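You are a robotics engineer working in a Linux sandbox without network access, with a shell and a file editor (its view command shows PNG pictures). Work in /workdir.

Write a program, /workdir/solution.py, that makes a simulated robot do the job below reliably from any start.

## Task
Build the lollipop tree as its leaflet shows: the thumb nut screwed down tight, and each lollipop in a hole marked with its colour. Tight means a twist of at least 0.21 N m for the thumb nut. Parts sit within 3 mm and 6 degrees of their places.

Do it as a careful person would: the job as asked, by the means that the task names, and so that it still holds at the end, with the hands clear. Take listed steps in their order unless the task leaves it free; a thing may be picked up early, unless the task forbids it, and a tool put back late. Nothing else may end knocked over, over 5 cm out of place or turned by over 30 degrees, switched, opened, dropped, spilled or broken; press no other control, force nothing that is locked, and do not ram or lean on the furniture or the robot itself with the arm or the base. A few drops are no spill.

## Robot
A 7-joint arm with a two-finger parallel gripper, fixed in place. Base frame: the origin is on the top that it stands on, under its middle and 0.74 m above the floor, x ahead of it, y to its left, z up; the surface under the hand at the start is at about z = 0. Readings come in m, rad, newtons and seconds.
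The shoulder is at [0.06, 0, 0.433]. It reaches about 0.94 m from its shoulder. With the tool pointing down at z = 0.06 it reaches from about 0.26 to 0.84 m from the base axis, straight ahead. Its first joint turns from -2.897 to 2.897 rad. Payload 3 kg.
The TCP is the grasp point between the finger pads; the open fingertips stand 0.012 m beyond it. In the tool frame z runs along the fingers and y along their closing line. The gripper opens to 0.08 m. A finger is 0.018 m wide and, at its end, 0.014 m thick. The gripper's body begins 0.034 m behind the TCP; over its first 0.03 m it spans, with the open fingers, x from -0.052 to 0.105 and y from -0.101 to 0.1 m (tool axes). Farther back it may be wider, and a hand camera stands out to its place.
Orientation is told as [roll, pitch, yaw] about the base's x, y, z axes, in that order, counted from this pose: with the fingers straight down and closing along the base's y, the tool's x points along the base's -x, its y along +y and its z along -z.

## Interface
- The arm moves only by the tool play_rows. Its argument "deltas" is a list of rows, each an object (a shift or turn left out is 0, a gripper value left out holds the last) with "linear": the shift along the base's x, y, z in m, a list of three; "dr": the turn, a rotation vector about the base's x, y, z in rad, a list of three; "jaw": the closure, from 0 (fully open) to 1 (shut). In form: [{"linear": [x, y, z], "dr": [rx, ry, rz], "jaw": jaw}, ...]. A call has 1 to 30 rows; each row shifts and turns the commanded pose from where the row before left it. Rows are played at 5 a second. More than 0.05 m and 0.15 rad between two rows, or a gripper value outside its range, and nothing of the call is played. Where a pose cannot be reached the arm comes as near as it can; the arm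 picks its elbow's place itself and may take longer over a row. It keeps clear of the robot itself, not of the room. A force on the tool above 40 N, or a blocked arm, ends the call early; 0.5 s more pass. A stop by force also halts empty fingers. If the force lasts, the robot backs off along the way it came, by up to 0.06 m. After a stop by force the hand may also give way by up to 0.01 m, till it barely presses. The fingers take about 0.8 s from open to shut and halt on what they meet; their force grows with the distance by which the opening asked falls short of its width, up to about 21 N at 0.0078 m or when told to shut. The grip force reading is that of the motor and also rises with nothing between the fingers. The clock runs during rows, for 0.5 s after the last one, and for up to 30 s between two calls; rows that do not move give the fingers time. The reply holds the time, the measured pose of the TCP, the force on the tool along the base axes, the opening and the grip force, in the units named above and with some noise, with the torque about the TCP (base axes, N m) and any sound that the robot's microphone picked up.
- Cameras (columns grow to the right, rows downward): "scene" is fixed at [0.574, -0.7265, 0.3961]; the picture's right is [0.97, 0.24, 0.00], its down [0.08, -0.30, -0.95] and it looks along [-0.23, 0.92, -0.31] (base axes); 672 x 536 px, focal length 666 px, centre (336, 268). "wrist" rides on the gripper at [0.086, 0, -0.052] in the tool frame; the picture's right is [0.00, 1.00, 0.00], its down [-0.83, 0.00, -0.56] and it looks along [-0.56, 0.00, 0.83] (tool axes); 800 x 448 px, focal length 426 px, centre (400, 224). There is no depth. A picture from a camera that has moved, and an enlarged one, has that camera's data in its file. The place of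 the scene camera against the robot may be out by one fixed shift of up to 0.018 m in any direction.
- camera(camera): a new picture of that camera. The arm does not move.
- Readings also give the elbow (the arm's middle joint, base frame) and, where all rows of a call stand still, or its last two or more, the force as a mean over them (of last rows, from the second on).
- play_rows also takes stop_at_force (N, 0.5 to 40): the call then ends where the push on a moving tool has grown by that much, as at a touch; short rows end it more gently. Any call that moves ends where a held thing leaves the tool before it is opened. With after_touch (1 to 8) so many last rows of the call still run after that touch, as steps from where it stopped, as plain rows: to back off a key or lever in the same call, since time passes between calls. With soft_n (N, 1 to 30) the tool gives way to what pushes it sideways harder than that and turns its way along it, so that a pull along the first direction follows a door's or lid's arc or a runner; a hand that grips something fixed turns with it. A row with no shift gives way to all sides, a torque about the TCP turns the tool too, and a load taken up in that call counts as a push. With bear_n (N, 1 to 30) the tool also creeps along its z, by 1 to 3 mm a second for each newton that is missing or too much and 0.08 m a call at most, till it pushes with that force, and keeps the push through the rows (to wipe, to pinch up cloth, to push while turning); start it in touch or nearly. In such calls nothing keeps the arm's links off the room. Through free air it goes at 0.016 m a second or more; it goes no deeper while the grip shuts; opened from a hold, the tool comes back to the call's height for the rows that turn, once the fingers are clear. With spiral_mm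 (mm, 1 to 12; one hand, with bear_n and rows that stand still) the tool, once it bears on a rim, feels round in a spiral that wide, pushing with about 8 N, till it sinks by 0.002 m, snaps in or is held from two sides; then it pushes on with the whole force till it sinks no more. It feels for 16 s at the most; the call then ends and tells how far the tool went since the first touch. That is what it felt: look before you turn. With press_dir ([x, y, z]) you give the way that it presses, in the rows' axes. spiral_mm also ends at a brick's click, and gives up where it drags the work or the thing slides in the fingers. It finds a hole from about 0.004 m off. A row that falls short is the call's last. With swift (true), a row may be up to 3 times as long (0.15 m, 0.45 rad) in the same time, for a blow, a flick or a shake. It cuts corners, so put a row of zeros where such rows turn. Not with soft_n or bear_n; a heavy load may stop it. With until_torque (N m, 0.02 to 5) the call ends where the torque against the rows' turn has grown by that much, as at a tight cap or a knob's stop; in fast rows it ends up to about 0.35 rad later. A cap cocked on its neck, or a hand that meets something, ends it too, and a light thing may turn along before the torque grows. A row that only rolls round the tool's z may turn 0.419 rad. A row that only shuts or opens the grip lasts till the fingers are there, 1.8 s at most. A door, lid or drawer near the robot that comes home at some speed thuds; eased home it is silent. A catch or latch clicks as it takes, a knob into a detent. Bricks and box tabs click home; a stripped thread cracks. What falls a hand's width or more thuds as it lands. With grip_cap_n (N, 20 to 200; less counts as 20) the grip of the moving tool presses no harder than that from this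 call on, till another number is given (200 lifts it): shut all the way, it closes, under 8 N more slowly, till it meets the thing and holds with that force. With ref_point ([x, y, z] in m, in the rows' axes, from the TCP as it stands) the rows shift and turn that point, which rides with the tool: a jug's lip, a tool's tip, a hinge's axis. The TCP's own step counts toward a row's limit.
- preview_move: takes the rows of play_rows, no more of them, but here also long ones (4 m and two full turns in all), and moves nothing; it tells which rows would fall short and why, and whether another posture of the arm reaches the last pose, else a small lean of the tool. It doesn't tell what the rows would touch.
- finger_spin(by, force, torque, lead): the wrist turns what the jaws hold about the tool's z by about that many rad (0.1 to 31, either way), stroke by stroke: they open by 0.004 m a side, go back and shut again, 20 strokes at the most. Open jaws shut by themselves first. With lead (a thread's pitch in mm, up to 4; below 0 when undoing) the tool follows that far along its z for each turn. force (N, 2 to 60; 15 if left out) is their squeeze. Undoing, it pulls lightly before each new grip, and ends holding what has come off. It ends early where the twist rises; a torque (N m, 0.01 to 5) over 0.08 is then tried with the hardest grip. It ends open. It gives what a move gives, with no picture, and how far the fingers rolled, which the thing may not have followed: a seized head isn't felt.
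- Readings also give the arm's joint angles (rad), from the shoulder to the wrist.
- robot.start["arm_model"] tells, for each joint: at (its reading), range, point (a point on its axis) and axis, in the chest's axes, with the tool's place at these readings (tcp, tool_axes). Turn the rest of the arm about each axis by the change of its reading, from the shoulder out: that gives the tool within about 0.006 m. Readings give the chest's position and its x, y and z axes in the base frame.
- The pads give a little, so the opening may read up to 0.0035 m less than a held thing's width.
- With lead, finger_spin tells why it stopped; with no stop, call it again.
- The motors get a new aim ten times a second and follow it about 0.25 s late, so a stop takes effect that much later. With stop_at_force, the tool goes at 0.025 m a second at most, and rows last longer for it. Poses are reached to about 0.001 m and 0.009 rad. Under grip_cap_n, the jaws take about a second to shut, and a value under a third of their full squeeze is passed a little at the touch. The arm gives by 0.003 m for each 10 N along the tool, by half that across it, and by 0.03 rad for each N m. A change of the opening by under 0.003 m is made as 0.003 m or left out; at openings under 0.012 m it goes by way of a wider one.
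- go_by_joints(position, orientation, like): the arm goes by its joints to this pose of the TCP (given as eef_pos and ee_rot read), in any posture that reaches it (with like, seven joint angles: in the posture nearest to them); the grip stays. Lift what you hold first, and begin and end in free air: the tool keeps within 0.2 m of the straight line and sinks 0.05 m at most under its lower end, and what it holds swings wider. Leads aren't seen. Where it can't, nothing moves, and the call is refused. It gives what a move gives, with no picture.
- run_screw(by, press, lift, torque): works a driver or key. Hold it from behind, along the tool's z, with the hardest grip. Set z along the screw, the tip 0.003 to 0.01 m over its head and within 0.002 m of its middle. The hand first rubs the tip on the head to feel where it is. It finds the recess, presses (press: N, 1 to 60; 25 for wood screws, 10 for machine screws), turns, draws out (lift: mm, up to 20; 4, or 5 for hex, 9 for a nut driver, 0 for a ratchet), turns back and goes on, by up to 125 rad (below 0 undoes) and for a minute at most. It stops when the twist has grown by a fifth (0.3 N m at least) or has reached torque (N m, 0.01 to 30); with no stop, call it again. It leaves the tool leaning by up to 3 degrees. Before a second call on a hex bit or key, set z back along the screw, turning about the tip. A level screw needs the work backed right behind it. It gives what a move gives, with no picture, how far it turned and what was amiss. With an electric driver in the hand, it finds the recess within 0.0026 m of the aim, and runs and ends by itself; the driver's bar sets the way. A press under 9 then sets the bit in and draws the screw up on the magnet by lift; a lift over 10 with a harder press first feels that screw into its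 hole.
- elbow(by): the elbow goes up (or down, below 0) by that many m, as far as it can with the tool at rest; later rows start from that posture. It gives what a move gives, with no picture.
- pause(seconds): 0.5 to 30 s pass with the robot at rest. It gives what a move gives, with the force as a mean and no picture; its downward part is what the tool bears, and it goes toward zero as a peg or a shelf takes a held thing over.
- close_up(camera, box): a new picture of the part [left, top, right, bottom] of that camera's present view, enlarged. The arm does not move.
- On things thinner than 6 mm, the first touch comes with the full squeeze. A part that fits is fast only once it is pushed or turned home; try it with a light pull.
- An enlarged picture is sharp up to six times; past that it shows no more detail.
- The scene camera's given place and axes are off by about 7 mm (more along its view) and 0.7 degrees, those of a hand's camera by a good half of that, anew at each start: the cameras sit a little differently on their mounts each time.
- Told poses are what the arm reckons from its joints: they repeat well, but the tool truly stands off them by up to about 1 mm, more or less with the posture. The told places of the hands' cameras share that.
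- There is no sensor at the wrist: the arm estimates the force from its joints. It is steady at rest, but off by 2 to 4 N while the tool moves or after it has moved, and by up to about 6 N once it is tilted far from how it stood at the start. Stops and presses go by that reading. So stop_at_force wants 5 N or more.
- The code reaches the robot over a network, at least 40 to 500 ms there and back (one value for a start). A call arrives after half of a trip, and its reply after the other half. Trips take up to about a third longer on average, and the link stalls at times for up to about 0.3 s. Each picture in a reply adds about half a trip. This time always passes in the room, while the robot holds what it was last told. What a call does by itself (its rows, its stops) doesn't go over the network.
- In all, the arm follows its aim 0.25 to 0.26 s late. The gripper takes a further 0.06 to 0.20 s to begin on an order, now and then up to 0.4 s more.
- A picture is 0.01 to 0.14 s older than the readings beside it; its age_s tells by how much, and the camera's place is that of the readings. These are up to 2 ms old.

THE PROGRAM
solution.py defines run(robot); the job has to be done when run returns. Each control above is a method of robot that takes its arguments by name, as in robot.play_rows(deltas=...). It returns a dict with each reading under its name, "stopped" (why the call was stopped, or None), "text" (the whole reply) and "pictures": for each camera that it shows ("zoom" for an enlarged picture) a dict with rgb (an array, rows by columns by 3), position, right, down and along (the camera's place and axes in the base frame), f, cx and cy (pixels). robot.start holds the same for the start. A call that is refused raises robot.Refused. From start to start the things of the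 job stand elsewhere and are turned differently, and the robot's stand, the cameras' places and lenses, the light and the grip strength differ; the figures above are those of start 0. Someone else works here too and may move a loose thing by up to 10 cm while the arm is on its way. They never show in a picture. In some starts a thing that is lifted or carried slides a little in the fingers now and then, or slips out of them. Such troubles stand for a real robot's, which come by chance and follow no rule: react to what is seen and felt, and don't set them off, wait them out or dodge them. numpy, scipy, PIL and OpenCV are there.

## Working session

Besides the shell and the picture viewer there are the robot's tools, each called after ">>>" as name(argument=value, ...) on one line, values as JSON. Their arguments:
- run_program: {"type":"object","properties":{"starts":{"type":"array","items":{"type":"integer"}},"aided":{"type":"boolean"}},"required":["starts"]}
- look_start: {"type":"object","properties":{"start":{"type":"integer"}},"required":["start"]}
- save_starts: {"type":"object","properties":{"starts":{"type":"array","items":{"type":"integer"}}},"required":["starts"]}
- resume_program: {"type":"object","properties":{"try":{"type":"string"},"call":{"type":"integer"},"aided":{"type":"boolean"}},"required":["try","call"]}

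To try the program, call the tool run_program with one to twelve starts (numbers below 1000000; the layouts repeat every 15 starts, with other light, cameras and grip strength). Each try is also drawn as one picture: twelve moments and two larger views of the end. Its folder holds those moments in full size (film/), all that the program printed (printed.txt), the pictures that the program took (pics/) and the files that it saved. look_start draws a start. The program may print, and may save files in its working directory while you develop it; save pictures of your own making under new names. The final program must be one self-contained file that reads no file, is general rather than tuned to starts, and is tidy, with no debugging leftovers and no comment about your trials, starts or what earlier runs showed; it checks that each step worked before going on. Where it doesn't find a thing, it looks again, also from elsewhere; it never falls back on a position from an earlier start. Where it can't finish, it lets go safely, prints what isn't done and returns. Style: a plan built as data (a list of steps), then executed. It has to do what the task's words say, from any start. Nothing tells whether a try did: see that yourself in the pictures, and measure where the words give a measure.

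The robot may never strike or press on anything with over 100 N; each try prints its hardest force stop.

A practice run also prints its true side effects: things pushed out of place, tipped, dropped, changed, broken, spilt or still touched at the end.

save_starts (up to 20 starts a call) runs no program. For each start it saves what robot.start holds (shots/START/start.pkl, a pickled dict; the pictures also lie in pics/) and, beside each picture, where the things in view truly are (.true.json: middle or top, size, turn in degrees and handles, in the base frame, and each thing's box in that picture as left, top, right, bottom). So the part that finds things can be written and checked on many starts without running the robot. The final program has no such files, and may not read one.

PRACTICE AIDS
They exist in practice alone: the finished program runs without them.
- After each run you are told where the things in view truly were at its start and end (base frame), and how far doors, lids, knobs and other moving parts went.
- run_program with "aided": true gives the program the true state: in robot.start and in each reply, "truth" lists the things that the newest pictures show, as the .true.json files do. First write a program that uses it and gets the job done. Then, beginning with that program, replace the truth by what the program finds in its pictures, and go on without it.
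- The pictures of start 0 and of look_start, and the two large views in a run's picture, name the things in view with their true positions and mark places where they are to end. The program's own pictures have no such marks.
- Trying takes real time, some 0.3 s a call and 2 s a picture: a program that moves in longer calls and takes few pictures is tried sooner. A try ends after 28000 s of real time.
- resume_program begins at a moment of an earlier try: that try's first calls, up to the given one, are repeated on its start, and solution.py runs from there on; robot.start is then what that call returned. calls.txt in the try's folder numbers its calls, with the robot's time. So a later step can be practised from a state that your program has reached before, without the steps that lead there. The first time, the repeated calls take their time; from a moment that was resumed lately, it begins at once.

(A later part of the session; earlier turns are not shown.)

```bash
cd /workdir; sed -n 1,200p src/b_arm.py; sed -n 330,410p src/b_arm.py
```

```text
# ---------------------------------------------------------------- the arm's kinematics

DOWN = np.diag([-1.0, 1.0, -1.0])
SHOULDER = np.array([0.06, 0.0, 0.433])
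UPPER_ARM, FOREARM, ELBOW_OFFSET, WRIST_OFFSET, TOOL_LENGTH = 0.316, 0.384, 0.0825, 0.088, 0.207
LINKS = ((0, 0, 0), (0, 0, -1), (0, UPPER_ARM, 1), (ELBOW_OFFSET, 0, 1),
         (-ELBOW_OFFSET, FOREARM, -1), (0, 0, 1), (WRIST_OFFSET, 0, 1))
JOINT_SIGN = np.array([1, 1, 1, -1, 1, -1, 1.0])
JOINT_ZERO = np.array([0, 0, 0, 0, 0, np.pi, np.pi / 4])
JOINT_LOW = np.array([-2.862, -1.727, -2.862, 0.5, -2.862, -0.575, -3.647])
JOINT_HIGH = np.array([2.862, 1.727, 2.862, 3.036, 2.862, 3.124, 2.076])
FLANGE_TURN = 0.75 * np.pi
DRAWN_IN = np.array([-0.3, 0.0, 2.5, 0.0, 0.94])  # joints 2 to 6 with the hand high and near, pointing down


def link_frames(q):
    """Place and axes of the seven links and of the tool, for any number of postures."""
    angles = np.asarray(q, float) * JOINT_SIGN + JOINT_ZERO
    axes = np.broadcast_to(np.eye(3), angles.shape[:-1] + (3, 3))
    place, frames = SHOULDER, []
    for k, (across, along, twist) in enumerate(LINKS):
        place = place + across * axes[..., 0]
        axes = axes @ rx(twist * np.pi / 2)
        place = place + along * axes[..., 2]
        axes = axes @ rz(angles[..., k])
        frames.append((place, axes))
    return frames + [(place + TOOL_LENGTH * axes[..., 2], axes @ rz(FLANGE_TURN))]


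def tool_pose(q):
    return link_frames(q)[-1]


def joint_room(q):
    return np.minimum(q - JOINT_LOW, JOINT_HIGH - q).min(-1)


def inverse_kinematics(places, axes, samples=48):
    """Postures that reach the tool poses, over a sweep of the last joint, and whose pose each is."""
    last = np.linspace(JOINT_LOW[6] + 0.08, JOINT_HIGH[6] - 0.08, samples) + JOINT_ZERO[6]
    owner, t7 = grid(np.arange(len(places)), last)
    link6 = axes[owner] @ rz(-FLANGE_TURN - t7) @ rx(-np.pi / 2)
    to_shoulder = SHOULDER - places[owner] + TOOL_LENGTH * axes[owner, :, 2] + WRIST_OFFSET * link6[..., 0]
    upper, fore = np.hypot(ELBOW_OFFSET, UPPER_ARM), np.hypot(ELBOW_OFFSET, FOREARM)
    cosine = (upper ** 2 + fore ** 2 - norm(to_shoulder) ** 2) / (2 * upper * fore)
    t4 = (np.arccos(np.clip(cosine, -1, 1)) + np.arctan2(-UPPER_ARM, -ELBOW_OFFSET)
          - np.arctan2(FOREARM, -ELBOW_OFFSET))
    x4 = ELBOW_OFFSET * (1 - np.cos(t4)) - UPPER_ARM * np.sin(t4)
    y4 = ELBOW_OFFSET * np.sin(t4) - UPPER_ARM * np.cos(t4) - FOREARM
    v6 = np.einsum("nji,nj->ni", link6, to_shoulder)
    keep = (np.abs(cosine) < 1) & (np.abs(v6[:, 2]) < np.abs(x4))
    owner, t7, link6, t4, x4, y4, v6 = (a[keep] for a in (owner, t7, link6, t4, x4, y4, v6))
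    first, found = np.arcsin(v6[:, 2] / x4), []
    for t5 in (first, wrap(np.pi - first)):
        t6 = (np.arctan2(y4, x4 * np.cos(t5)) - bearing(v6) + 1) % (2 * np.pi) - 1
        link3 = link6 @ rz(-t6) @ ry(-t5) @ rz(-t4) @ rx(-np.pi / 2)
        t1, t2 = bearing(link3[:, :, 2]), np.arccos(np.clip(link3[:, 2, 2], -1, 1))
        t3 = np.arctan2(link3[:, 2, 1], -link3[:, 2, 0])
        for shoulder in ((t1, t2, t3), (wrap(t1 + np.pi), -t2, wrap(t3 + np.pi))):
            found.append(np.stack([*shoulder, t4, t5, t6, t7], -1))
    q = (np.concatenate(found) - JOINT_ZERO) * JOINT_SIGN
    keep = joint_room(q) > 0.01
    return q[keep], np.tile(owner, 4)[keep]


def jacobian(frames):
    """How the tool shifts and, weighed as a length, turns with each joint."""
    spins = np.stack([axes[..., 2] for _, axes in frames[:7]], -2) * JOINT_SIGN[:, None]
    levers = np.stack([frames[-1][0] - place for place, _ in frames[:7]], -2)
    return np.swapaxes(np.concatenate([np.cross(spins, levers), 0.3 * spins], -1), -1, -2)


def force_noise(q):
    """Newtons by which the felt force errs for a newton metre in the joints; large near a singular posture."""
    matrix = jacobian(link_frames(q))
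    spread = np.linalg.inv(matrix @ np.swapaxes(matrix, -1, -2) + 1e-7 * np.eye(6))
    return np.sqrt(np.trace(spread[..., :3, :3], axis1=-2, axis2=-1))


def settle(q, place, axes):
    """The posture near q that reaches a nearby tool pose, as the arm would track it, or None."""
    q = np.array(q, float)
    for _ in range(12):
        frames = link_frames(q)
        error = np.concatenate([place - frames[-1][0], 0.3 * turn_between(frames[-1][1], axes)])
        if norm(error) < 1e-4:
            return q
        matrix = jacobian(frames)
        matrix[:, np.minimum(q - JOINT_LOW, JOINT_HIGH - q) < 0.005] *= 0.05
        step = matrix.T @ np.linalg.solve(matrix @ matrix.T + 1e-5 * np.eye(6), error)
        q = np.clip(q + step / max(1.0, np.abs(step).max() / 0.3), JOINT_LOW, JOINT_HIGH)
    return None


def track(q, places, axes):
    """Postures along straight tool moves through the places, or None where the arm cannot follow."""
    postures, here = [np.array(q, float)], tool_pose(q)[0]
    for there in places:
        for place in np.linspace(here, there, int(norm(there - here) / 0.012) + 2)[1:]:
            q = settle(postures[-1], place, axes)
            if q is None or np.abs(q - postures[-1]).max() > 0.25:
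                return None
            postures.append(q)
        here = there
    return np.array(postures)


def awkwardness(q):
    """A cost that grows near joint limits, with a stretched or swung-out elbow and a flipped wrist."""
    room = np.minimum(q - JOINT_LOW, JOINT_HIGH - q)
    return ((np.maximum(0, 1 - room / 0.3) ** 2).sum(-1) + 0.12 * q[..., 2] ** 2 + 0.04 * q[..., 4] ** 2
            + np.maximum(0, 0.9 - q[..., 3]) + np.maximum(0, -0.5 - q[..., 1]))


# ---------------------------------------------------------------- shapes and clearances

def span(x, y, z, axes=np.eye(3)):
    """A box from its extents: middle, half sizes and axes."""
    extents = np.array([x, y, z], float)
    return extents.mean(1), np.abs(extents[:, 1] - extents[:, 0]) / 2, axes


def placed(box, place, axes):
    return place + axes @ box[0], box[1], axes @ box[2]


def box_edges(box, step):
    middle, half, axes = box
    points = [np.insert(np.array(corner, float), k, t)
              for k in range(3) for corner in product((-1, 1), repeat=2)
              for t in np.linspace(-1, 1, int(2 * half[k] / step) + 2)]
    return middle + (np.unique(points, axis=0) * half) @ axes.T


def balls_at(points, radius):
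    points = np.reshape(points, (-1, 3))
    return np.column_stack([points, np.broadcast_to(radius, len(points))])


def box_distance(points, box):
    """Signed distance to a box; points are columns."""
    middle, half, axes = (np.float32(a) for a in box)
    over = np.abs(axes.T @ points - (middle @ axes)[:, None]) - half[:, None]
    return np.sqrt((np.maximum(over, 0) ** 2).sum(0)) + np.minimum(over.max(0), 0)


def drum_distance(points, drum):
    """Signed distance to an upright cylinder; points are columns."""
    x, y, radius, bottom, top = np.float32(drum)
    side = np.sqrt((points[0] - x) ** 2 + (points[1] - y) ** 2) - radius
    end = np.abs(points[2] - (bottom + top) / 2) - (top - bottom) / 2
    return np.sqrt(np.maximum(side, 0) ** 2 + np.maximum(end, 0) ** 2) + np.minimum(np.maximum(side, end), 0)


def columns(points):
    return np.ascontiguousarray(np.reshape(points, (-1, 3)).T, np.float32)


def carried(places, axes, points):
    """Points given in a frame, for each of that frame's poses."""
    return places[..., None, :] + points @ np.swapaxes(axes, -1, -2)


@dataclass
class Shape:
    """Bulky parts as boxes and upright cylinders; thin parts and edges as balls."""
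    boxes: list = field(default_factory=list)
    drums: list = field(default_factory=list)
    balls: np.ndarray = field(default_factory=lambda: np.zeros((0, 4)))

    def __add__(self, other):
        return Shape(self.boxes + other.boxes, self.drums + other.drums, np.vstack([self.balls, other.balls]))

    @staticmethod
    def edged(*boxes):
        return Shape(list(boxes), balls=balls_at(np.vstack([box_edges(box, 0.012) for box in boxes]), 0.0))

    def grown(self, margin):
        return Shape([(middle, half + margin, axes) for middle, half, axes in self.boxes],
                     [np.add(drum, (0, 0, margin, -margin, margin)) for drum in self.drums],
                     self.balls + (0, 0, 0, margin))

    def widened(self, margin):
        """Where its cylinders can be after a shift over the table."""
        return Shape(drums=[np.add(drum, (0, 0, margin, 0, 0)) for drum in self.drums])

    def around(self, point, reach, lowest=0.0):
        """The parts within reach of a point, without the balls below a height."""
        column = columns(point)
        return Shape([b for b in self.boxes if box_distance(column, b)[0] < reach],
                     [d for d in self.drums if drum_distance(column, d)[0] < reach],
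                     self.balls[(norm(self.balls[:, :3] - point) < reach) & (self.balls[:, 2] >= lowest)])

    def solid_distance(self, points):
        column = columns(points)
        least = np.ones(column.shape[1], np.float32)
        for box in self.boxes:
            least = np.minimum(least, box_distance(column, box))
        for drum in self.drums:
            least = np.minimum(least, drum_distance(column, drum))
                    costs[owner[batch[k]]], best[owner[batch[k]]] = total[k], q[batch[k]]
    return best, costs


def find_route(room, start, goal, gap, load=None):
    """Postures between which straight joint moves stay clear, the goal last; None if there are none."""
    ends = np.array([start, goal])
    end_room = np.minimum(clearance(room, ends, gap, load), 0.025) - 0.002

    def clear(a, b):
        q = np.linspace(a, b, int(np.abs(b - a).max() / 0.035) + 3)
        places = tool_pose(q)[0]
        if (places[:, 2].min() < places[[0, -1], 2].min() - 0.03
                or norm(places - np.linspace(places[0], places[-1], len(q))).max() > 0.15):
            if np.abs(b - a).max() < 0.4:
                return None
            halves = clear(a, (a + b) / 2), clear((a + b) / 2, b)
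            return None if None in halves else halves[0] + [(a + b) / 2] + halves[1]
        from_ends = np.abs(q[:, None] - ends).max(-1)
        needed = np.minimum(0.025, (end_room + 0.04 * np.maximum(0, from_ends - 0.1)).min(1))
        for part in (slice(3, None, 6), slice(None)):
            if len(q[part]) and (clearance(room, q[part], gap, load) < needed[part]).any():
                return None
        return []

    direct = clear(start, goal)
    if direct is not None:
        return direct + [goal]
    rng, nodes = np.random.default_rng(0), [start, goal]
    for q in ends:
        place, axes = tool_pose(q)
        for rise in (0.06, 0.14, 0.24):
            path = track(q, [place + rise * UP], axes)
            nodes += [] if path is None else [path[-1]]
        nearby = np.clip(q + rng.normal(0, 0.18, (80, 7)), JOINT_LOW + 0.05, JOINT_HIGH - 0.05)
        nodes += list(nearby[np.argsort(-clearance(room, nearby, gap, load))[:6]])
    blocked, edges = {(0, 1)}, {}
    for spread in (0.0, 0.15, 0.3, 0.6):
        shares = np.clip(rng.uniform(-0.2, 1.2, (120, 2)), 0, 1)[:, [0, 0, 0, 0, 1, 1, 1]]
        trial = start + shares * (goal - start)
        trial[:, 1:6] += rng.uniform(0, 1, (len(trial), 2))[:, [0, 0, 0, 1, 1]] * (DRAWN_IN - trial[:, 1:6])
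        trial = np.clip(trial + rng.normal(0, spread, trial.shape), JOINT_LOW + 0.1, JOINT_HIGH - 0.1)
        trial = trial[(tool_pose(trial)[0][:, 2] > 0.2) & (trial[:, 1] > -0.7)]
        nodes += list(trial[clearance(room, trial, gap, load) > 0.04][:25])
        steps = np.array(nodes)[:, None] - np.array(nodes)
        lengths = np.abs(steps).max(-1) + 0.2 * norm(steps) + 0.5
        for _ in range(120):
            for i, j in blocked:
                lengths[i, j] = lengths[j, i] = np.inf
            chain = shortest_chain(lengths)
            if chain is None:
                break
            for i, j in zip(chain, chain[1:]):
                if (i, j) not in edges:
                    edges[i, j] = clear(nodes[i], nodes[j])
                if edges[i, j] is None:
                    blocked.add((i, j))
                    break
            else:
                return [q for i, j in zip(chain, chain[1:]) for q in edges[i, j] + [nodes[j]]]
    return None


def shortest_chain(lengths):
    """The cheapest chain of nodes from node 0 to node 1."""
    cost, before = lengths[0].copy(), np.zeros(len(lengths), int)
    for _ in range(5):
        through = cost[:, None] + lengths
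        better = through.min(0) < cost
        cost[better], before[better] = through.min(0)[better], through.argmin(0)[better]
    if np.isinf(cost[1]):
        return None
    chain = [1]
    while chain[0] != 0:
        chain.insert(0, before[chain[0]])
    return chain
```

```bash
cd /workdir; cat src/d_sight.py; python3 -m pyflakes --version; awk 'length>120' dev/main.py | wc -l
```

```text
# ---------------------------------------------------------------- pictures

COLOURS = {  # range of hue in degrees, range of saturation
    "red": (-20, 10, 0.4, 1), "orange": (11, 28, 0.4, 1), "wood": (26, 39, 0.22, 0.52), "amber": (34, 43, 0.45, 1),
    "yellow": (37, 64, 0.52, 1), "green": (100, 165, 0.32, 1), "any orange": (5, 32, 0.2, 1),
}
TINTS = {  # directions in the logarithms of red, green and blue
    "red tint": (0.82, -0.41, -0.41), "yellow tint": (0.5, 0.31, -0.81), "green tint": (-0.66, 0.75, -0.09),
    "shade": (-0.58, -0.58, -0.58),
}


def lookup(image, pixels):
    """Bilinear samples of an image at pixel positions of any shape; zero outside."""
    flat = np.float32(np.reshape(pixels, (-1, 2))) - 0.5
    padded = np.resize(flat, (len(flat) // 1024 + 1, 1024, 2))
    values = cv2.remap(image, padded, None, cv2.INTER_LINEAR).reshape(-1, *image.shape[2:])
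    return values[:len(flat)].reshape(np.shape(pixels)[:-1] + image.shape[2:])


def told_pose(picture):
    return np.array(picture["position"]), np.column_stack([picture["right"], picture["down"], picture["along"]])


class Camera:
    """The wrist camera: its told place on the hand, and its small errors of mounting and of colour."""

    def __init__(self, picture, place, axes):
        eye, facing = told_pose(picture)
        self.seat, self.facing = (eye - place) @ axes, axes.T @ facing
        self.focal, self.centre = picture["f"], np.array([picture["cx"], picture["cy"]])
        self.drift, self.level, self.shift, self.turn = np.zeros(3), 0.0, np.zeros(3), np.eye(3)
        self.balance = np.ones(3, np.float32)

    def seat_on(self, views):
        """Makes the camera's told places agree with the hand's readings."""
        matrix = np.vstack([np.hstack([view.reading[1], np.eye(3)]) for view in views])
        offsets = np.concatenate([view.told[0] - view.reading[0] for view in views])
        solution = np.linalg.lstsq(matrix, offsets, rcond=None)[0]
        self.seat, self.drift = solution[:3], solution[3:]
        self.facing = Rotation.from_matrix([view.reading[1].T @ view.told[1] for view in views]).mean().as_matrix()

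    def balance_on(self, views):
        pixels = np.vstack([view.rgb[::7, ::7].reshape(-1, 3) for view in views]) + 1.0
        pixels = pixels[pixels.min(1) > 0.7 * pixels.max(1)]
        self.balance = np.float32(np.median(pixels.mean(1, keepdims=True) / pixels, 0))

    def hand_poses(self, eyes, axes):
        tool = axes @ self.facing.T
        return eyes - tool @ self.seat, tool

    def border(self, points):
        """How many pixels inside the picture's edge points of the tool's frame lie."""
        local = ((points - self.seat) @ self.facing - self.shift) @ self.turn
        return (self.centre - np.abs(self.focal * local[..., :2] / np.maximum(local[..., 2:], 0.005))).min(-1)


class View:
    """One picture of the wrist camera, with the hand's readings when it was taken."""

    def __init__(self, camera, picture, reading, gap):
        self.camera, self.told, self.reading, self.gap = camera, told_pose(picture), reading, gap
        self.focal, self.centre = picture["f"], np.array([picture["cx"], picture["cy"]])
        self.rgb, self.layers = picture["rgb"], {}
        self.size = np.array(self.rgb.shape[1::-1])

    @property
    def mount(self):
        return self.told[0] - self.camera.drift + self.camera.level * UP

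    @property
    def hand(self):
        return self.camera.hand_poses(self.mount, self.told[1])

    @property
    def eye(self):
        return self.mount + self.told[1] @ self.camera.shift

    @property
    def axes(self):
        return self.told[1] @ self.camera.turn

    def depth(self, points):
        return (points - self.eye) @ self.axes[:, 2]

    def project(self, points):
        local = (points - self.eye) @ self.axes
        return self.centre + self.focal * local[..., :2] / np.maximum(local[..., 2:], 0.005)

    def ray(self, pixels):
        local = (pixels - self.centre) / self.focal
        return unit(np.concatenate([local, np.ones_like(local[..., :1])], -1) @ self.axes.T)

    def on_level(self, pixels, z):
        ray = self.ray(pixels)
        return self.eye + ray * ((z - self.eye[2]) / np.minimum(ray[..., 2], -0.05))[..., None]

    def at(self, name, pixels):
        return lookup(self.layer(name), pixels)

    def shows(self, points):
        return (self.depth(points) > 0.02) & (self.at("open", self.project(points)) > 0.99)

    def layer(self, name):
        if name not in self.layers:
            self.layers[name] = np.float32(self.make_layer(name))
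        return self.layers[name]

    def make_layer(self, name):
        if name == "colour":
            return cv2.GaussianBlur(self.rgb * self.camera.balance / 255, None, 0.6)
        if name == "grey":
            return self.layer("colour").mean(2)
        if name == "tone":
            return np.log(self.layer("colour") + 0.08)
        if name in TINTS:
            return self.layer("tone") @ np.float32(TINTS[name])
        if name == "hsv":
            return cv2.cvtColor(self.layer("colour"), cv2.COLOR_RGB2HSV)
        if name == "open":
            return self.past_fingers()
        if name == "streaks":
            return self.streaks()
        if name.startswith("not "):
            return 1 - self.layer(name[4:])
        low, high, least, most = COLOURS[name]
        hue, saturation, value = np.moveaxis(self.layer("hsv"), 2, 0)
        return (((hue - low) % 360 < high - low) & (saturation > least) & (saturation <= most)
                & (saturation * value > 0.035))

    def past_fingers(self):
        mask = np.ones(self.rgb.shape[:2], np.uint8)
        for middle, half, axes in finger_boxes(self.gap):
            corners = carried(*self.hand, box_edges((middle, half + 0.0005, axes), 1.0))
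            cv2.fillConvexPoly(mask, cv2.convexHull(np.int32(self.project(corners))), 0)
        return mask

    def segments(self, least):
        found = cv2.createLineSegmentDetector().detect(np.uint8(np.clip(self.layer("grey") * 300, 0, 255)))[0]
        ends = np.zeros((0, 2, 2)) if found is None else found.reshape(-1, 2, 2) + 0.5
        return ends[(norm(ends[:, 1] - ends[:, 0]) > least) & (lookup(self.layer("open"), ends.mean(1)) > 0.5)]

    def streaks(self):
        """Straight edges and lines, as the cosine and sine of twice their direction."""
        image = np.zeros(self.rgb.shape[:2] + (2,), np.float32)
        for a, b in self.segments(14):
            angle = 2 * float(bearing(b - a))
            cv2.line(image, np.int32(16 * a - 8), np.int32(16 * b - 8), (np.cos(angle), np.sin(angle)), 1, 8, 4)
        return image


# ---------------------------------------------------------------- the leaflet

def sheet_point(across, up):
    return np.stack(np.broadcast_arrays(across, up * np.cos(SHEET_SLOPE), up * np.sin(SHEET_SLOPE)), -1)


def leaflet_shape(place, yaw):
    """The leaflet on its easel, with the walls and the neighbouring work place that bound the bench."""
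    top = sheet_point(0.0, SHEET_LENGTH)
    front = sheet_point(0.0, SHEET_LENGTH / 2), np.array([SHEET_WIDTH / 2, SHEET_LENGTH / 2, 0.002]), rx(SHEET_SLOPE)
    filling = front[0] - 0.012 * front[2][:, 2], front[1] + (0, -0.008, 0.01), front[2]
    back = span((-SHEET_WIDTH / 2, SHEET_WIDTH / 2), (top[1] - 0.005, SHEET_DEPTH), (0, top[2]))
    bounds = (span((-3, 3), (SHEET_DEPTH, 1), (0, 3)), span((-2, -BENCH_SIDE), (-0.65, 1), (0, 3)),
              span((BENCH_SIDE, 2), (-0.65, 1), (0, 0.22)))
    front, back, *others = (placed(box, place, rz(yaw)) for box in (front, back, filling, *bounds))
    return Shape.edged(front) + Shape([back, *others])


def find_leaflet(views, guess=None):
    """Place of the middle of the leaflet's lower edge and its heading, from its outline and printed grid."""
    rows, columns_ = np.array(SHEET_ROWS), np.array(SHEET_COLUMNS)
    level = sheet_point(*grid(np.linspace(-0.19, 0.19, 12), rows))
    rising = sheet_point(*grid(columns_, np.linspace(0.02, 0.26, 9)))
    points = np.vstack([level, rising])
    further = np.vstack([level + sheet_point(0.01, 0), rising + sheet_point(0, 0.01)])

    def score(poses, blurred):
        places, axes, total = poses * (1, 1, 0), rz(poses[:, 2]), 0
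        for view, streaks in blurred:
            pixels = view.project(carried(places, axes, points))
            angle = 2 * bearing(view.project(carried(places, axes, further)) - pixels)
            found = lookup(streaks, pixels)
            total = total + np.tanh(found[..., 0] * np.cos(angle) + found[..., 1] * np.sin(angle)).sum(1)
        return total

    def blur(width):
        return [(v, cv2.GaussianBlur(v.layer("streaks"), None, width) * 2.5 * width) for v in views]

    coarse, fine, starts = blur(4.0), blur(1.5), [] if guess is None else [[(*guess[0][:2], guess[1])]]
    for view, streaks in coarse if guess is None else ():
        ends = view.segments(45)
        ends = ends[np.argsort(-norm(ends[:, 1] - ends[:, 0]))[:25]]
        if len(ends):
            k, up, across = grid(np.arange(len(ends)), rows, np.arange(-0.19, 0.2, 0.012))
            a, b = (view.on_level(ends[k, end], up * np.sin(SHEET_SLOPE)) for end in (0, 1))
            yaw = bearing(b - a) + np.pi * (np.cross(b - a, a - SHOULDER)[:, 2] < 0)
            poses = (a + b) / 2 - (rz(yaw) @ sheet_point(across, up)[..., None])[..., 0]
            poses[:, 2] = yaw
            starts.append(poses[np.argsort(-score(poses, [(view, streaks)]))[:60]])
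    if not starts:
        raise Trouble("the leaflet is not in view")
    poses = np.vstack(starts)
    steps = np.column_stack(grid(*[(-1, 0, 1)] * 3)) * (1, 1, 4)
    for keep, size, blurred in ((12, 0.004, coarse), (4, 0.002, coarse), (2, 0.001, fine), (1, 0.0004, fine)):
        poses = poses[np.argsort(-score(poses, blurred))[:keep]]
        for _ in range(5):
            trials = poses[:, None] + size * steps
            best = score(trials.reshape(-1, 3), blurred).reshape(len(poses), -1).argmax(1)
            poses = trials[np.arange(len(poses)), best]
    if score(poses, fine)[0] < 45:
        raise Trouble("the leaflet is not in view")
    return at_height(poses[0], 0.0), poses[0, 2]
15
python3.13: No module named pyflakes
```

```bash
cd /workdir; ls; ls dev src; cat dev/build.sh; cat dev/wrapper.py; cat dev/trace_.py; wc -l src/*.py
```

```text
dev
pics
runs
shots
solution.py
src
start0
dev:
__pycache__
at.sh
bench0.pkl
bench1.pkl
bench10.pkl
bench11.pkl
bench12.pkl
bench13.pkl
bench14.pkl
bench2.pkl
bench3.pkl
bench4.pkl
bench5.pkl
bench6.pkl
bench7.pkl
bench8.pkl
bench9.pkl
build.sh
col.py
dbg.py
ev.sh
exp_first.py
exp_nut.py
exp_pull.py
exp_turn.py
fake.py
feas.py
feas2.py
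g1.py
g2.py
g3.py
g4.py
g5.py
g6.py
g7.py
g8.py
g9.py
h.py
held.py
kin.py
kin0.py
ld.py
m1.py
m2.py
m3.py
m4.py
m5.py
m_scene0.png
m_scene1.png
m_scene2.png
m_wrist0.png
m_wrist1.png
m_wrist2.png
main.py
maps.png
maps.py
mont.py
off.py
ov.py
own.py
pr.sh
sc0.npy
sim.py
sub.py
t.png
t1.py
t2.png
t2.py
t3.png
t3.py
t4.py
tile.py
tips.py
trace_.py
vis.py
why.py
world0.pkl
world1.pkl
world10.pkl
world11.pkl
world12.pkl
world13.pkl
world14.pkl
world2.pkl
world3.pkl
world4.pkl
world5.pkl
world6.pkl
world7.pkl
world8.pkl
world9.pkl
wrapper.py
xs.sh

src:
a_head.py
b_arm.py
c_robot.py
d_sight.py
e_things.py
f_find.py
g_bench.py
h_plan.py
i_hand.py
j_steps.py
#!/bin/bash
cat /workdir/src/[a-z]_*.py > /workdir/dev/main.py
import sys; sys.path.insert(0,'/workdir/dev')
import trace_ as T
def run(robot): T.run(robot,limit=1500)
"""development wrapper: logs calls, prints steps, compares with the truth when aided"""
import sys,time,pickle,traceback,copy; sys.path.insert(0,'/workdir/dev')
import main as M
from main import *
np.set_printoptions(precision=4,suppress=True,linewidth=220)
def desc(v):
    h=v.held;return '%s %s c%.1f gap%d a%d f%d off%s legs%d/%d'%(v.thing.name,v.thing.place,v.cost,v.gap*1e3,np.degrees(np.arctan2(h.axes[0,2],h.axes[2,2])),np.degrees(np.arcsin(h.axes[1,2])),(h.place*1e3).round().astype(int),len(v.empty.shifts)-1,len(v.loaded.shifts)-1)
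class Spy:
    def __init__(s,robot,limit):
        s.robot=robot;s.start=robot.start;s.Refused=robot.Refused;s.log=[('start',{},robot.start)];s.n=0;s.limit=limit;s.states=[]
    def __getattr__(s,n):
        def f(**k):
            s.n+=1
            if s.n>s.limit: raise KeyboardInterrupt('call limit')
            try: r=getattr(s.robot,n)(**k)
            except s.Refused as e:
                print('   #',s.n,n,'REFUSED',e);s.log.append((n,k,str(e)));raise
            s.log.append((n,k,r))
            if 'eef_pos' in r:
                o={a:b for a,b in k.items() if a not in('deltas','like','position','orientation')}
                if 'deltas' in k:o['rows']=len(k['deltas']);o.update({'jaw':round(d['jaw'],2) for d in k['deltas'] if 'jaw' in d})
                extra=[l for l in r['text'].split('\n') if not l.startswith(('chest','elbow','joint','clock','eef_pos','ee_rot','ft_force','moment','finger_gap','grip_force','stops so far','mean force'))]
                print('   #',s.n,n,o,'t%.0f'%r['clock'],np.array(r['eef_pos']),'F',np.round(r['ft_force'],1),'g',r['finger_gap'],' | '.join(extra))
            else: print('   #',s.n,n)
            return r
        return f
def show(x):
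    if isinstance(x,tuple): return ' ; '.join(filter(None,map(show,x)))
    if isinstance(x,Visit): return desc(x)
    if isinstance(x,Lollipop): return '%s %s>%s'%(x.name,x.place,x.stick.round(3))
    if isinstance(x,Thing): return '%s %s yaw%.1f tilt%.1f'%(x.name,x.place,np.degrees(x.yaw),np.degrees(np.arccos(min(1,x.axes[2,2]))))
    if isinstance(x,(str,float,np.floating,bool)): return str(x if not isinstance(x,(float,np.floating)) else round(float(x),4))
    if isinstance(x,np.ndarray) and x.size<8: return str(x)
    return ''
def hook(owner,name,spy,state=False):
    f=getattr(owner,name)
    def w(*a,**k):
        if state and spy.bench is not None:
            b=spy.bench;spy.states.append((spy.n,name,pickle.dumps({key:val for key,val in vars(b).items() if key!='arm'}|{'aim':b.arm.aim,'level':b.arm.level})))
        print('>',name,'@%d'%spy.n,*filter(None,map(show,(*a,*k.values()))));t0=time.process_time()
        r=f(*a,**k);dt=time.process_time()-t0
        if show(r) or dt>3: print('<',name,show(r),'%.1fs'%dt)
        if name=='find_held_lollipop': print('  votes',np.round(M.DEBUG[-2:],2))
        if name=='survey':
            for t in a[0].things: print('     ',show(t))
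        return r
    setattr(owner,name,w)
NAMES='find_stance rock find_lean approach take carry press_down let_go put_down shift slide_foot make_room_for better_site measure_post find_post measure_held_tier feel_for_post put_tip_in spin_nut find_held_lollipop pick_for_planting abandon'.split()
def run(robot,limit=1500,resume=None):
    spy=Spy(robot,limit);spy.bench=None;out=sys.stdout;sys.stdout=open('trace.txt','w')
    for n in NAMES:
        if hasattr(M,n): hook(M,n,spy)
    for n in ('survey','look_again','follow_tree','inspect_nut'): hook(Bench,n,spy)
    def stepper(step):
        def act(b):
            spy.states.append((spy.n,step.goal,pickle.dumps({key:val for key,val in vars(b).items() if key!='arm'}|{'aim':b.arm.aim,'level':b.arm.level})))
            print('=====',step.goal,'@%d'%spy.n);return step.act(b)
        return replace(step,act=act)
    M.PLAN[:]=[stepper(s) for s in M.PLAN]
    init=Bench.__init__
    def init2(b,r):
        spy.bench=b
        if resume is None: return init(b,r)
        import glob
        st=[x for x in pickle.load(open(glob.glob('/workdir/runs/'+resume[0])[0]+'/states.pkl','rb')) if x[0]==resume[1]][-1]
        d=pickle.loads(st[2]);b.arm=Arm(r);b.arm.set_level(d.pop('level'));b.arm.aim=d.pop('aim');vars(b).update(d);spy.n=resume[1]
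    Bench.__init__=init2
    try: M.run(spy)
    except BaseException: traceback.print_exc(file=sys.stdout)
    finally:
        sys.stdout.close();sys.stdout=out;print(open('trace.txt').read().strip().split('\n')[-1][:300])
        pickle.dump(spy.log,open('log.pkl','wb'));pickle.dump(spy.states,open('states.pkl','wb'))
   132 src/a_head.py
   407 src/b_arm.py
    80 src/c_robot.py
   215 src/d_sight.py
   357 src/e_things.py
   357 src/f_find.py
   195 src/g_bench.py
   383 src/h_plan.py
   198 src/i_hand.py
   319 src/j_steps.py
  2643 total
```

```bash
cd /workdir; cat src/j_steps.py
```

```text
# ---------------------------------------------------------------- the steps

STROKE, SEATING_TWIST = 2.6, 0.15
TIGHTENING_TWISTS = 0.3, 0.3, 0.26, 0.23, 0.23  # the lower ones are for fingers that slip at the higher ones
ROCKING = 0.0095, -0.006, 0.0095, -0.006, 0.0
HOLE_CAPTURE = 0.0013  # how far off a hole's middle a tip still slips in


def rock(bench, lollipop, way):
    """Rocks the head of a standing lollipop to and fro along a way, between open fingers."""
    arm, facing = bench.arm, replace(lollipop, axes=rz(bearing(way)) @ DOWN)
    visit = need(first(fittings(bench, bench.room(lollipop), [facing], ROCKING_HOLD, rad([90, -90]))), "reach the lollipop")
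    arm.grip(visit.gap)
    bench.travel(visit.empty.q)
    come_in(bench, visit.empty, visit.place, visit.axes)
    arm.move(visit.place + np.outer(ROCKING, unit(way)), step=0.0032)
    withdraw(bench)
    bench.known = False


def empty_block(bench):
    """Draws a lollipop out of its block; if it is jammed at the edge of its hole, rocks it loose instead."""
    lollipop, block = first(bench.in_blocks().items())
    views = bench.look_closely(lollipop, lollipop.place + 0.04 * lollipop.stick, 0.06)
    seen, way = find_stance(need(views or None, "look at the block"), lollipop, block)
    lollipop.place, lollipop.axes = seen.place, seen.axes
    if norm(way) > 0.002:
        return rock(bench, lollipop, way)
    make_room_for(bench, [lollipop])


def measure_post(bench):
    """Looks down on the post for its exact place and the heading of its flats."""
    foot = bench.find("foot")
    distance, azimuth, tilt, roll = grid([0.15, 0.19, 0.25], spins(45), rad([0, 6, 12]), spins(20))
    distance, azimuth, tilt, roll = (a[(tilt > 0) | (azimuth == 0)] for a in (distance, azimuth, tilt, roll))
    view = bench.look_at(foot.place + POST_SHOULDER * UP, distance, azimuth, tilt, roll, 8 * distance + 8 * tilt)
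    seen = bench.look_again(foot, view, reaches=WIDE)
    post = find_post(bench.zoom(view, seen.world(circle(0.016, POST_SHOULDER))), seen)
    foot.place, foot.axes, bench.post_measured = post.place, post.axes, True


def slide_foot(bench, site):
    """Moves the foot by its post, just clear of the table."""
    arm, foot, lift = bench.arm, bench.find("foot"), 0.008 * UP
    room = bench.room(foot)
    for visit in visits(bench, room, [foot.taken_as(Post)], POST_HOLDS, spins(90)):
        place, axes = tool_poses(site.place, site.axes, visit.held.place, visit.held.axes)
        above = settle(visit.empty.q, place + visit.empty.shifts[-1], axes)
        path = None if above is None else track(above, [place], axes)
        if path is not None and clearance(room, path, visit.gap).min() > 0.01:
            take(bench, replace(visit, thing=foot, loaded=replace(visit.loaded, shifts=np.array([0 * lift, lift]))))
            arm.move(place + lift, axes, step=0.012)
            arm.move(arm.aim[0] - 1.2 * lift, stop_at_force=8)
            foot, bench.post_measured = bench.held.moved(arm.place, arm.axes), False
            return let_go(bench, visit, Foot("foot", at_height(foot.place, 0), rz(foot.yaw)))
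    raise NoWay("there is no way to slide the foot")


def clear_site(bench):
    """Shifts a part from beside the foot, as long as there is one that the tree would keep the hand from."""
    parts = crowding(bench)
    if parts:
        return make_room_for(bench, parts)
    bench.cleared_at = bench.find("foot").place


def place_foot(bench):
    """Slides the foot to where the hand can reach all the holes, unless it stands so."""
    measure_post(bench)
    site = better_site(bench)
    if site:
        return slide_foot(bench, site)
    bench.handy_at = bench.find("foot").place


def foot_stayed(bench, place):
    """Whether the foot still stands at the place, or has been built on."""
    built_on = bench.screwed_down or any(map(bench.on_post, bench.named("large tier")))
    return built_on or (place is not None and any(norm(foot.place - place) < 0.01 for foot in bench.named("foot")))


def measure_held_tier(bench):
    view = bench.picture()
    tier = fit(bench.held.moved(*view.hand), [view], ANYHOW, WIDE, (0.002, 0.04))
    if not confirmed(tier, [view]):
        raise Trouble(f"the {tier.name} is askew in the fingers")
    bench.held = fit(tier.taken_as(WholeTier), [view], ANYHOW, FINE, (0.001, 0.02)).taken_as(Tier).seen_from(*view.hand)


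def feel_for_post(bench):
    bench.arm.play([{}] * 5, bear_n=10, spiral_mm=4, press_dir=[0, 0, -1])


def lower_tier(bench, visit, seat):
    """Threads the held tier on the post and lowers it to its seat."""
    measure_held_tier(bench)
    place, axes = tool_poses(seat.place, seat.axes, bench.held.place, bench.held.axes)
    come_in(bench, visit.loaded, place, axes, short=STUD_TOP + 0.006 - seat.place[2])
    for attempt in range(4):
        above = press_down(bench, place, 0.004, 10)
        if above < 0.003:
            break
        if attempt % 2:
            feel_for_post(bench)
    if abs(above) > 0.004:
        raise Trouble(f"the {seat.name} did not slide down to its seat")


def mount_tier(bench, name):
    if not bench.post_measured and not bench.mounted("large tier") and not bench.on_post(bench.find(name)):
        measure_post(bench)
    tier, foot = bench.find(name), bench.find("foot")
    seat = Tier(name, at_height(foot.place, tier.kind.seat), foot.axes)
    pick = pick_for_post(bench, tier, seat, spins(90),
                         lambda places, axes, _: 0.6 * np.abs(wrap(bearing(axes[..., 2]) - tier.yaw, np.pi / 2)))
    if pick is None:
        return make_room_for(bench, [tier])
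    take(bench, pick)
    with trying(bench, pick):
        measure_held_tier(bench)
        visit = carry(bench, fittings(bench, bench.room(), [seat], bench.holds.only(bench.held), spins(90)))
        with trying(bench, visit):
            lower_tier(bench, visit, seat)
    let_go(bench, visit, seat)
    bench.follow_tree(seat, bench.picture())


def wound_wrist(places, axes, _):
    """How much a hand that points down is disliked for a last joint that is not wound back for a stroke."""
    wrist = bearing(places - SHOULDER) - bearing(-axes[..., 0])
    return 3 * np.maximum(0, np.abs(wrap(wrist - (JOINT_LOW[6] + JOINT_HIGH[6] - STROKE) / 2)) - 0.4)


def set_nut_on_stud(bench, pick, seat):
    take(bench, pick)
    visit = carry(bench, fittings(bench, bench.room(), [seat], bench.holds.only(bench.held), spins(10), wound_wrist))
    axis = bench.follow_tree(bench.find("small tier"), bench.picture()).place
    place, axes = tool_poses(at_height(axis, NUT_SEAT), seat.axes, bench.held.place, bench.held.axes)
    come_in(bench, visit.loaded, place, axes, short=STUD_TOP + 0.006 - NUT_SEAT)
    if press_down(bench, place, 0.002, 6) > THREAD_LENGTH + 0.003:
        feel_for_post(bench)
    offset = bench.arm.place - place
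    if abs(offset[2] - THREAD_LENGTH) > 0.003 or norm(offset[:2]) > 0.0025:
        raise Trouble("the nut did not settle on the stud")
    bench.held = None
    bench.things.append(replace(seat, place=at_height(axis, NUT_SEAT)))


def twist_nut(arm, wound_back, by, force, torque):
    """Turns the nut in strokes from a pose of the hand, and tells whether the twist rose to the torque."""
    arm.move(arm.aim[0], wound_back)
    try:
        reply = arm.call("finger_spin", by=by, force=force, torque=torque, lead=THREAD_PITCH_MM)
    finally:
        arm.aim = arm.place, arm.axes
        arm.grip(nut_holds().gaps[1])
    if reply["finger_gap"] < EMPTY_GAP:
        raise Trouble("the nut is not between the fingers")
    return "torque" in (reply["stopped"] or "")


def spin_nut(bench):
    """Runs the nut down, tightens it with the hardest grip, and tells whether it was felt to be tight."""
    twist = partial(twist_nut, bench.arm, bench.arm.aim[1])
    seated = any(twist(6 * STROKE, 15, SEATING_TWIST) for _ in range(6))
    tight = any(twist(STROKE / 2, 60, torque) for torque in TIGHTENING_TWISTS)
    bench.way_out = bench.arm.place + np.array([0 * UP, 0.06 * UP])
    withdraw(bench)
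    return seated and tight


def screw_nut(bench):
    nut = bench.find("nut")
    seat = Nut("nut", at_height(bench.find("foot").place, NUT_SEAT), np.eye(3))
    if bench.on_post(nut):
        approach(bench, need(first(picks(bench, bench.room(nut), nut, nut_holds(), dislike=wound_wrist)), "reach the nut"))
    elif pick := nut.upright and pick_for_post(bench, nut, seat, spins(10)):
        set_nut_on_stud(bench, pick, seat)
    else:
        return make_room_for(bench, [nut])
    tight = spin_nut(bench)
    view = bench.picture()
    for name in TIERS:
        bench.follow_tree(bench.find(name), view)
    nut = bench.find("nut")
    nut.place = at_height(nut.place, NUT_SEAT)
    if abs(bench.look_again(nut, view, (2,), WIDE).place[2] - NUT_SEAT) > 0.003:
        raise Trouble("the nut did not come down to its seat")
    bench.screwed_down, bench.nut_tight = True, tight


def hover_over_hole(bench, colour):
    """Holds the lollipop upright with its tip just over a free hole, and returns the visit and a picture from there."""
    for _ in range(3):
        withdraw(bench)
        visit = carry(bench, plantings(bench, standing_in(bench, colour), bench.holds.only(bench.held)))
        with trying(bench, visit):
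            views = [bench.picture()]
            come_in(bench, visit.loaded, visit.place, visit.axes, short=HOLE_DEPTH + 0.01)
        views.append(bench.picture())
        bench.held = find_held_lollipop(views, visit.held)
        if norm(bench.held.stick - visit.held.stick) < 0.06 and norm(bench.held.place - visit.held.place) < 0.003:
            break
    return visit, views[-1]


def put_tip_in(bench, hole):
    """Lowers the stick into the hole and tells whether it went in; after a miss, tries the likeliest spot that is left."""
    arm = bench.arm

    def tip():
        return bench.held.moved(arm.place, arm.axes).tip

    along, across = grid(np.arange(-0.008, 0.0081, 0.0004), np.arange(-0.004, 0.0041, 0.0004))
    sight = arm.axes @ (bench.held.tip - bench.camera.seat)
    spots = hole + np.column_stack([along, across, 0 * along]) @ rz(bearing(sight)).T
    odds = (1 + (along / 0.003) ** 2 + (across / 0.0014) ** 2) ** -2
    caught = np.exp(-(norm(spots[:, None] - spots) / HOLE_CAPTURE) ** 4)
    for _ in range(10):
        spot = spots[(caught @ odds).argmax()]
        for height in (0.007, 0.005, 0.0035):
            if arm.move(arm.aim[0] + spot + height * UP - tip(), step=0.004):
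                return False
            if norm((spot - tip())[:2]) < 0.0005:
                break
        if press_down(bench, arm.place + (hole - tip() - HOLE_DEPTH)[2] * UP, 0.0015, 10) < HOLE_DEPTH / 2:
            return True
        odds = odds * (1 - 0.85 * caught[norm(spots - tip()).argmin()])
        arm.move(arm.aim[0] + 0.008 * UP)
    return False


def stand_in_hole(bench, colour):
    """Puts the held lollipop into a free hole of its colour, and returns the visit and the hole."""
    for _ in range(2):
        visit, view = hover_over_hole(bench, colour)
        tier, k = min(bench.holes(colour), key=lambda hole: norm(hole[0].holes()[hole[1]][1] - visit.thing.tip))
        hole = bench.follow_tree(tier, view).holes()[k][1]
        if put_tip_in(bench, hole):
            return visit, hole
        bench.setbacks.append(visit)
    raise Trouble(f"the {bench.held.title} did not find its hole")


def plant_lollipop(bench, colour):
    if not bench.loose(colour) or not standing_in(bench, colour):
        raise Trouble(f"no {colour} lollipop or no hole for it was found")
    pick = pick_for_planting(bench, colour)
    if pick is None:
        return make_room_for(bench, bench.loose(colour))
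    take(bench, pick)
    with trying(bench, pick):
        bench.held = find_held_lollipop([bench.picture()], bench.held)
        visit, hole = stand_in_hole(bench, colour)
    lollipop = standing(colour, hole)
    let_go(bench, visit, lollipop)
    bench.look_again(lollipop.taken_as(WrappedHead), bench.picture(), FREE, WIDE)


def planted_enough(bench, colour, count):
    return sum(map(bool, bench.planted(colour))) >= count


# ---------------------------------------------------------------- the plan

@dataclass(frozen=True)
class Step:
    goal: str
    act: Callable
    done: Callable
    vital: bool = True  # whether the later steps depend on it
    patience: int = 18  # each try uses up one, and a trouble two more


PLAN = [
    Step("the parts found", take_stock, lambda bench: bench.known, patience=60),
    Step("the lollipops out of the blocks", empty_block, lambda bench: not bench.in_blocks(), vital=False),
    Step("room round the foot", clear_site, lambda bench: foot_stayed(bench, bench.cleared_at), vital=False),
    Step("the foot within reach", place_foot, lambda bench: foot_stayed(bench, bench.handy_at), vital=False, patience=9),
    *(Step(f"the {name} on the post", partial(mount_tier, name=name), partial(Bench.mounted, name=name))
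      for name in TIERS),
    Step("the thumb nut screwed down", screw_nut, lambda bench: bench.screwed_down, patience=30),
    Step("the thumb nut tight", screw_nut, lambda bench: bench.nut_tight, vital=False, patience=4),
    *(Step(f"{colour} lollipop {count} in its hole", partial(plant_lollipop, colour=colour),
           partial(planted_enough, colour=colour, count=count), vital=False)
      for colour in LOLLIPOP_COLOURS for count in (1, 2, 3, 4)),
    Step("the tree looked over", take_stock, lambda bench: bench.checked),
]


def next_step(bench, spent):
    """The first step that is not done and is still worth a try, or None."""
    for step in PLAN:
        if not step.done(bench):
            if spent[step] < step.patience:
                return step
            if step.vital:
                return None
    return None


def run(robot):
    bench, spent = Bench(robot), Counter()
    while step := next_step(bench, spent):
        spent[step] += 1
        bench.checked = False
        try:
            step.act(bench)
        except Trouble as trouble:
            print(f"{step.goal}: {trouble}; looking again")
            spent[step] += 2
            bench.known = False
    with suppress(Trouble):
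        abandon(bench)
    undone = [step.goal for step in PLAN if not step.done(bench)]
    print("Not done: " + "; ".join(undone) if undone else "The tree is built.")
```

```bash
cd /workdir; dev/build.sh; grep -n DEBUG -r src dev/*.py | grep -v main.py; awk 'length>120{print FILENAME":"FNR": "$0}' src/*.py; cat dev/sub.py; for f in src/*.py; do echo $f; head -3 $f | cut -c1-60; echo ...; tail -3 $f | cut -c1-60; done
```

```text
src/f_find.py:350:        DEBUG.append(votes(stick[None])[0])
src/f_find.py:357:DEBUG=[]
dev/tips.py:12:    cv2.putText(im,'%d %.2f'%(v.n,M.DEBUG[-1] if hasattr(M,'DEBUG') else 0),(3,120),0,.45,(255,255,0),1);cv2.putText(im,angles(g),(0,12),0,.42,(255,0,0),1);ims.append(im)
dev/trace_.py:43:        if name=='find_held_lollipop': print('  votes',np.round(M.DEBUG[-2:],2))
src/e_things.py:53:         return np.vstack([balls_at(self.world(circle(radius, z, int(radius / 0.0019) + 1)), size) for z, radius, size in rings])
src/e_things.py:106:                      balls=self.rings((size, kind.radius - size, 1.3 * size), (3 * size, kind.radius - size, 1.3 * size),
src/e_things.py:107:                                       (2 * size, 0.55 * kind.radius, 2 * size), (kind.height - 0.003, kind.hub - 0.003, 0.004)))
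src/f_find.py:223:     return lollipop.pointing(best_direction(score, np.vstack([directions(2500), circle(np.sqrt(1 - drop ** 2), -drop, 240)])))
src/f_find.py:319:     left, a, middle, b, right = (lookup(tones, pixels + across * side) for across in (-0.0028, -0.001, 0, 0.001, 0.0028))
src/g_bench.py:72:         route = (berths and find_route(sum(berths, room), *ends, arm.gap, load)) or find_route(room, *ends, arm.gap, load)
src/g_bench.py:122:         azimuth, tilt, roll = grid(rad(np.arange(0, 360, 45)), rad([0, 10, 20, 30, 40]), yaw + rad(np.arange(0, 360, 30)))
src/g_bench.py:130:             cost = 2 * norm(sight - wanted) + 0.6 * np.abs(np.cos(roll - yaw)) + STAND.hides(target - 0.44 * sight, target)
src/h_plan.py:72:     axes, offsets = np.swapaxes(ry(pitch) @ DOWN, 1, 2), np.array([(0, 0, 0.002), (-0.003, 0, 0.004), (0.003, 0, 0.004)])
src/h_plan.py:190:         if gaps_at(corners[-1:]).min() > 0.016 and all((gaps_at(part) > needed).all() for part in (between[2::5], between)):
src/h_plan.py:378:     from_stand, from_leaflet = (shape.solid_distance(paths[-1] + 0.08 * UP) for shape in (STAND, leaflet_shape(*bench.leaflet)))
src/j_steps.py:14:     visit = need(first(fittings(bench, bench.room(lollipop), [facing], ROCKING_HOLD, rad([90, -90]))), "reach the lollipop")
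src/j_steps.py:179:         approach(bench, need(first(picks(bench, bench.room(nut), nut, nut_holds(), dislike=wound_wrist)), "reach the nut"))
src/j_steps.py:211:     """Lowers the stick into the hole and tells whether it went in; after a miss, tries the likeliest spot that is left."""
src/j_steps.py:282:     Step("the foot within reach", place_foot, lambda bench: foot_stayed(bench, bench.handy_at), vital=False, patience=9),
def sub(p,old,new):
    p='/workdir/'+p;s=open(p).read();assert s.count(old)==1,(p,old,s.count(old));open(p,'w').write(s.replace(old,new))
def between(p,a,b,new):
    p='/workdir/'+p;s=open(p).read();i=s.index(a);j=s.index(b,i);open(p,'w').write(s[:i]+new+s[j:])
src/a_head.py
"""Builds the lollipop tree: two tiers on the post, the thum
from collections import Counter
from contextlib import contextmanager, suppress
...
    return [a.ravel() for a in np.meshgrid(*axes, indexing="


src/b_arm.py
# ----------------------------------------------------------

DOWN = np.diag([-1.0, 1.0, -1.0])
...
    return chain


src/c_robot.py


# ----------------------------------------------------------
...
                return
        for q in np.linspace(self.q, goal, max(2, int(length
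            self.go(q)
src/d_sight.py
# ----------------------------------------------------------

COLOURS = {  # range of hue in degrees, range of saturation
...
    return at_height(poses[0], 0.0), poses[0, 2]


src/e_things.py


# ----------------------------------------------------------
...
        camera.level += change[6]
        things = [(nudged(thing, freedoms, change[starts[k]:
                  for k, (thing, freedoms) in enumerate(thin
src/f_find.py


# ----------------------------------------------------------
...
        found = fit(found.taken_as(WholeLollipop), [view], A
    return found.taken_as(Lollipop).seen_from(place, axes)
DEBUG=[]
src/g_bench.py


# ----------------------------------------------------------
...
            if thing.name == "foot" or (thing.place[2] > 0.0
                thing.place, thing.axes = shift + turn @ thi
        return fitted
src/h_plan.py


# ----------------------------------------------------------
...
    costs = {Foot("foot", spot, rz(foot.yaw + turn)): abs(tu
    costs = {site: cost + site_cost(bench, site) for site, c
    return min(costs, key=costs.get) if min(costs.values()) 
src/i_hand.py


# ----------------------------------------------------------
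...
        arm.move(at_height(arm.aim[0], 0.0), stop_at_force=6
        arm.grip(bench.holds.gaps[0])
        arm.move(arm.aim[0] + 0.15 * UP)
src/j_steps.py


# ----------------------------------------------------------
...
        abandon(bench)
    undone = [step.goal for step in PLAN if not step.done(be
    print("Not done: " + "; ".join(undone) if undone else "T
```

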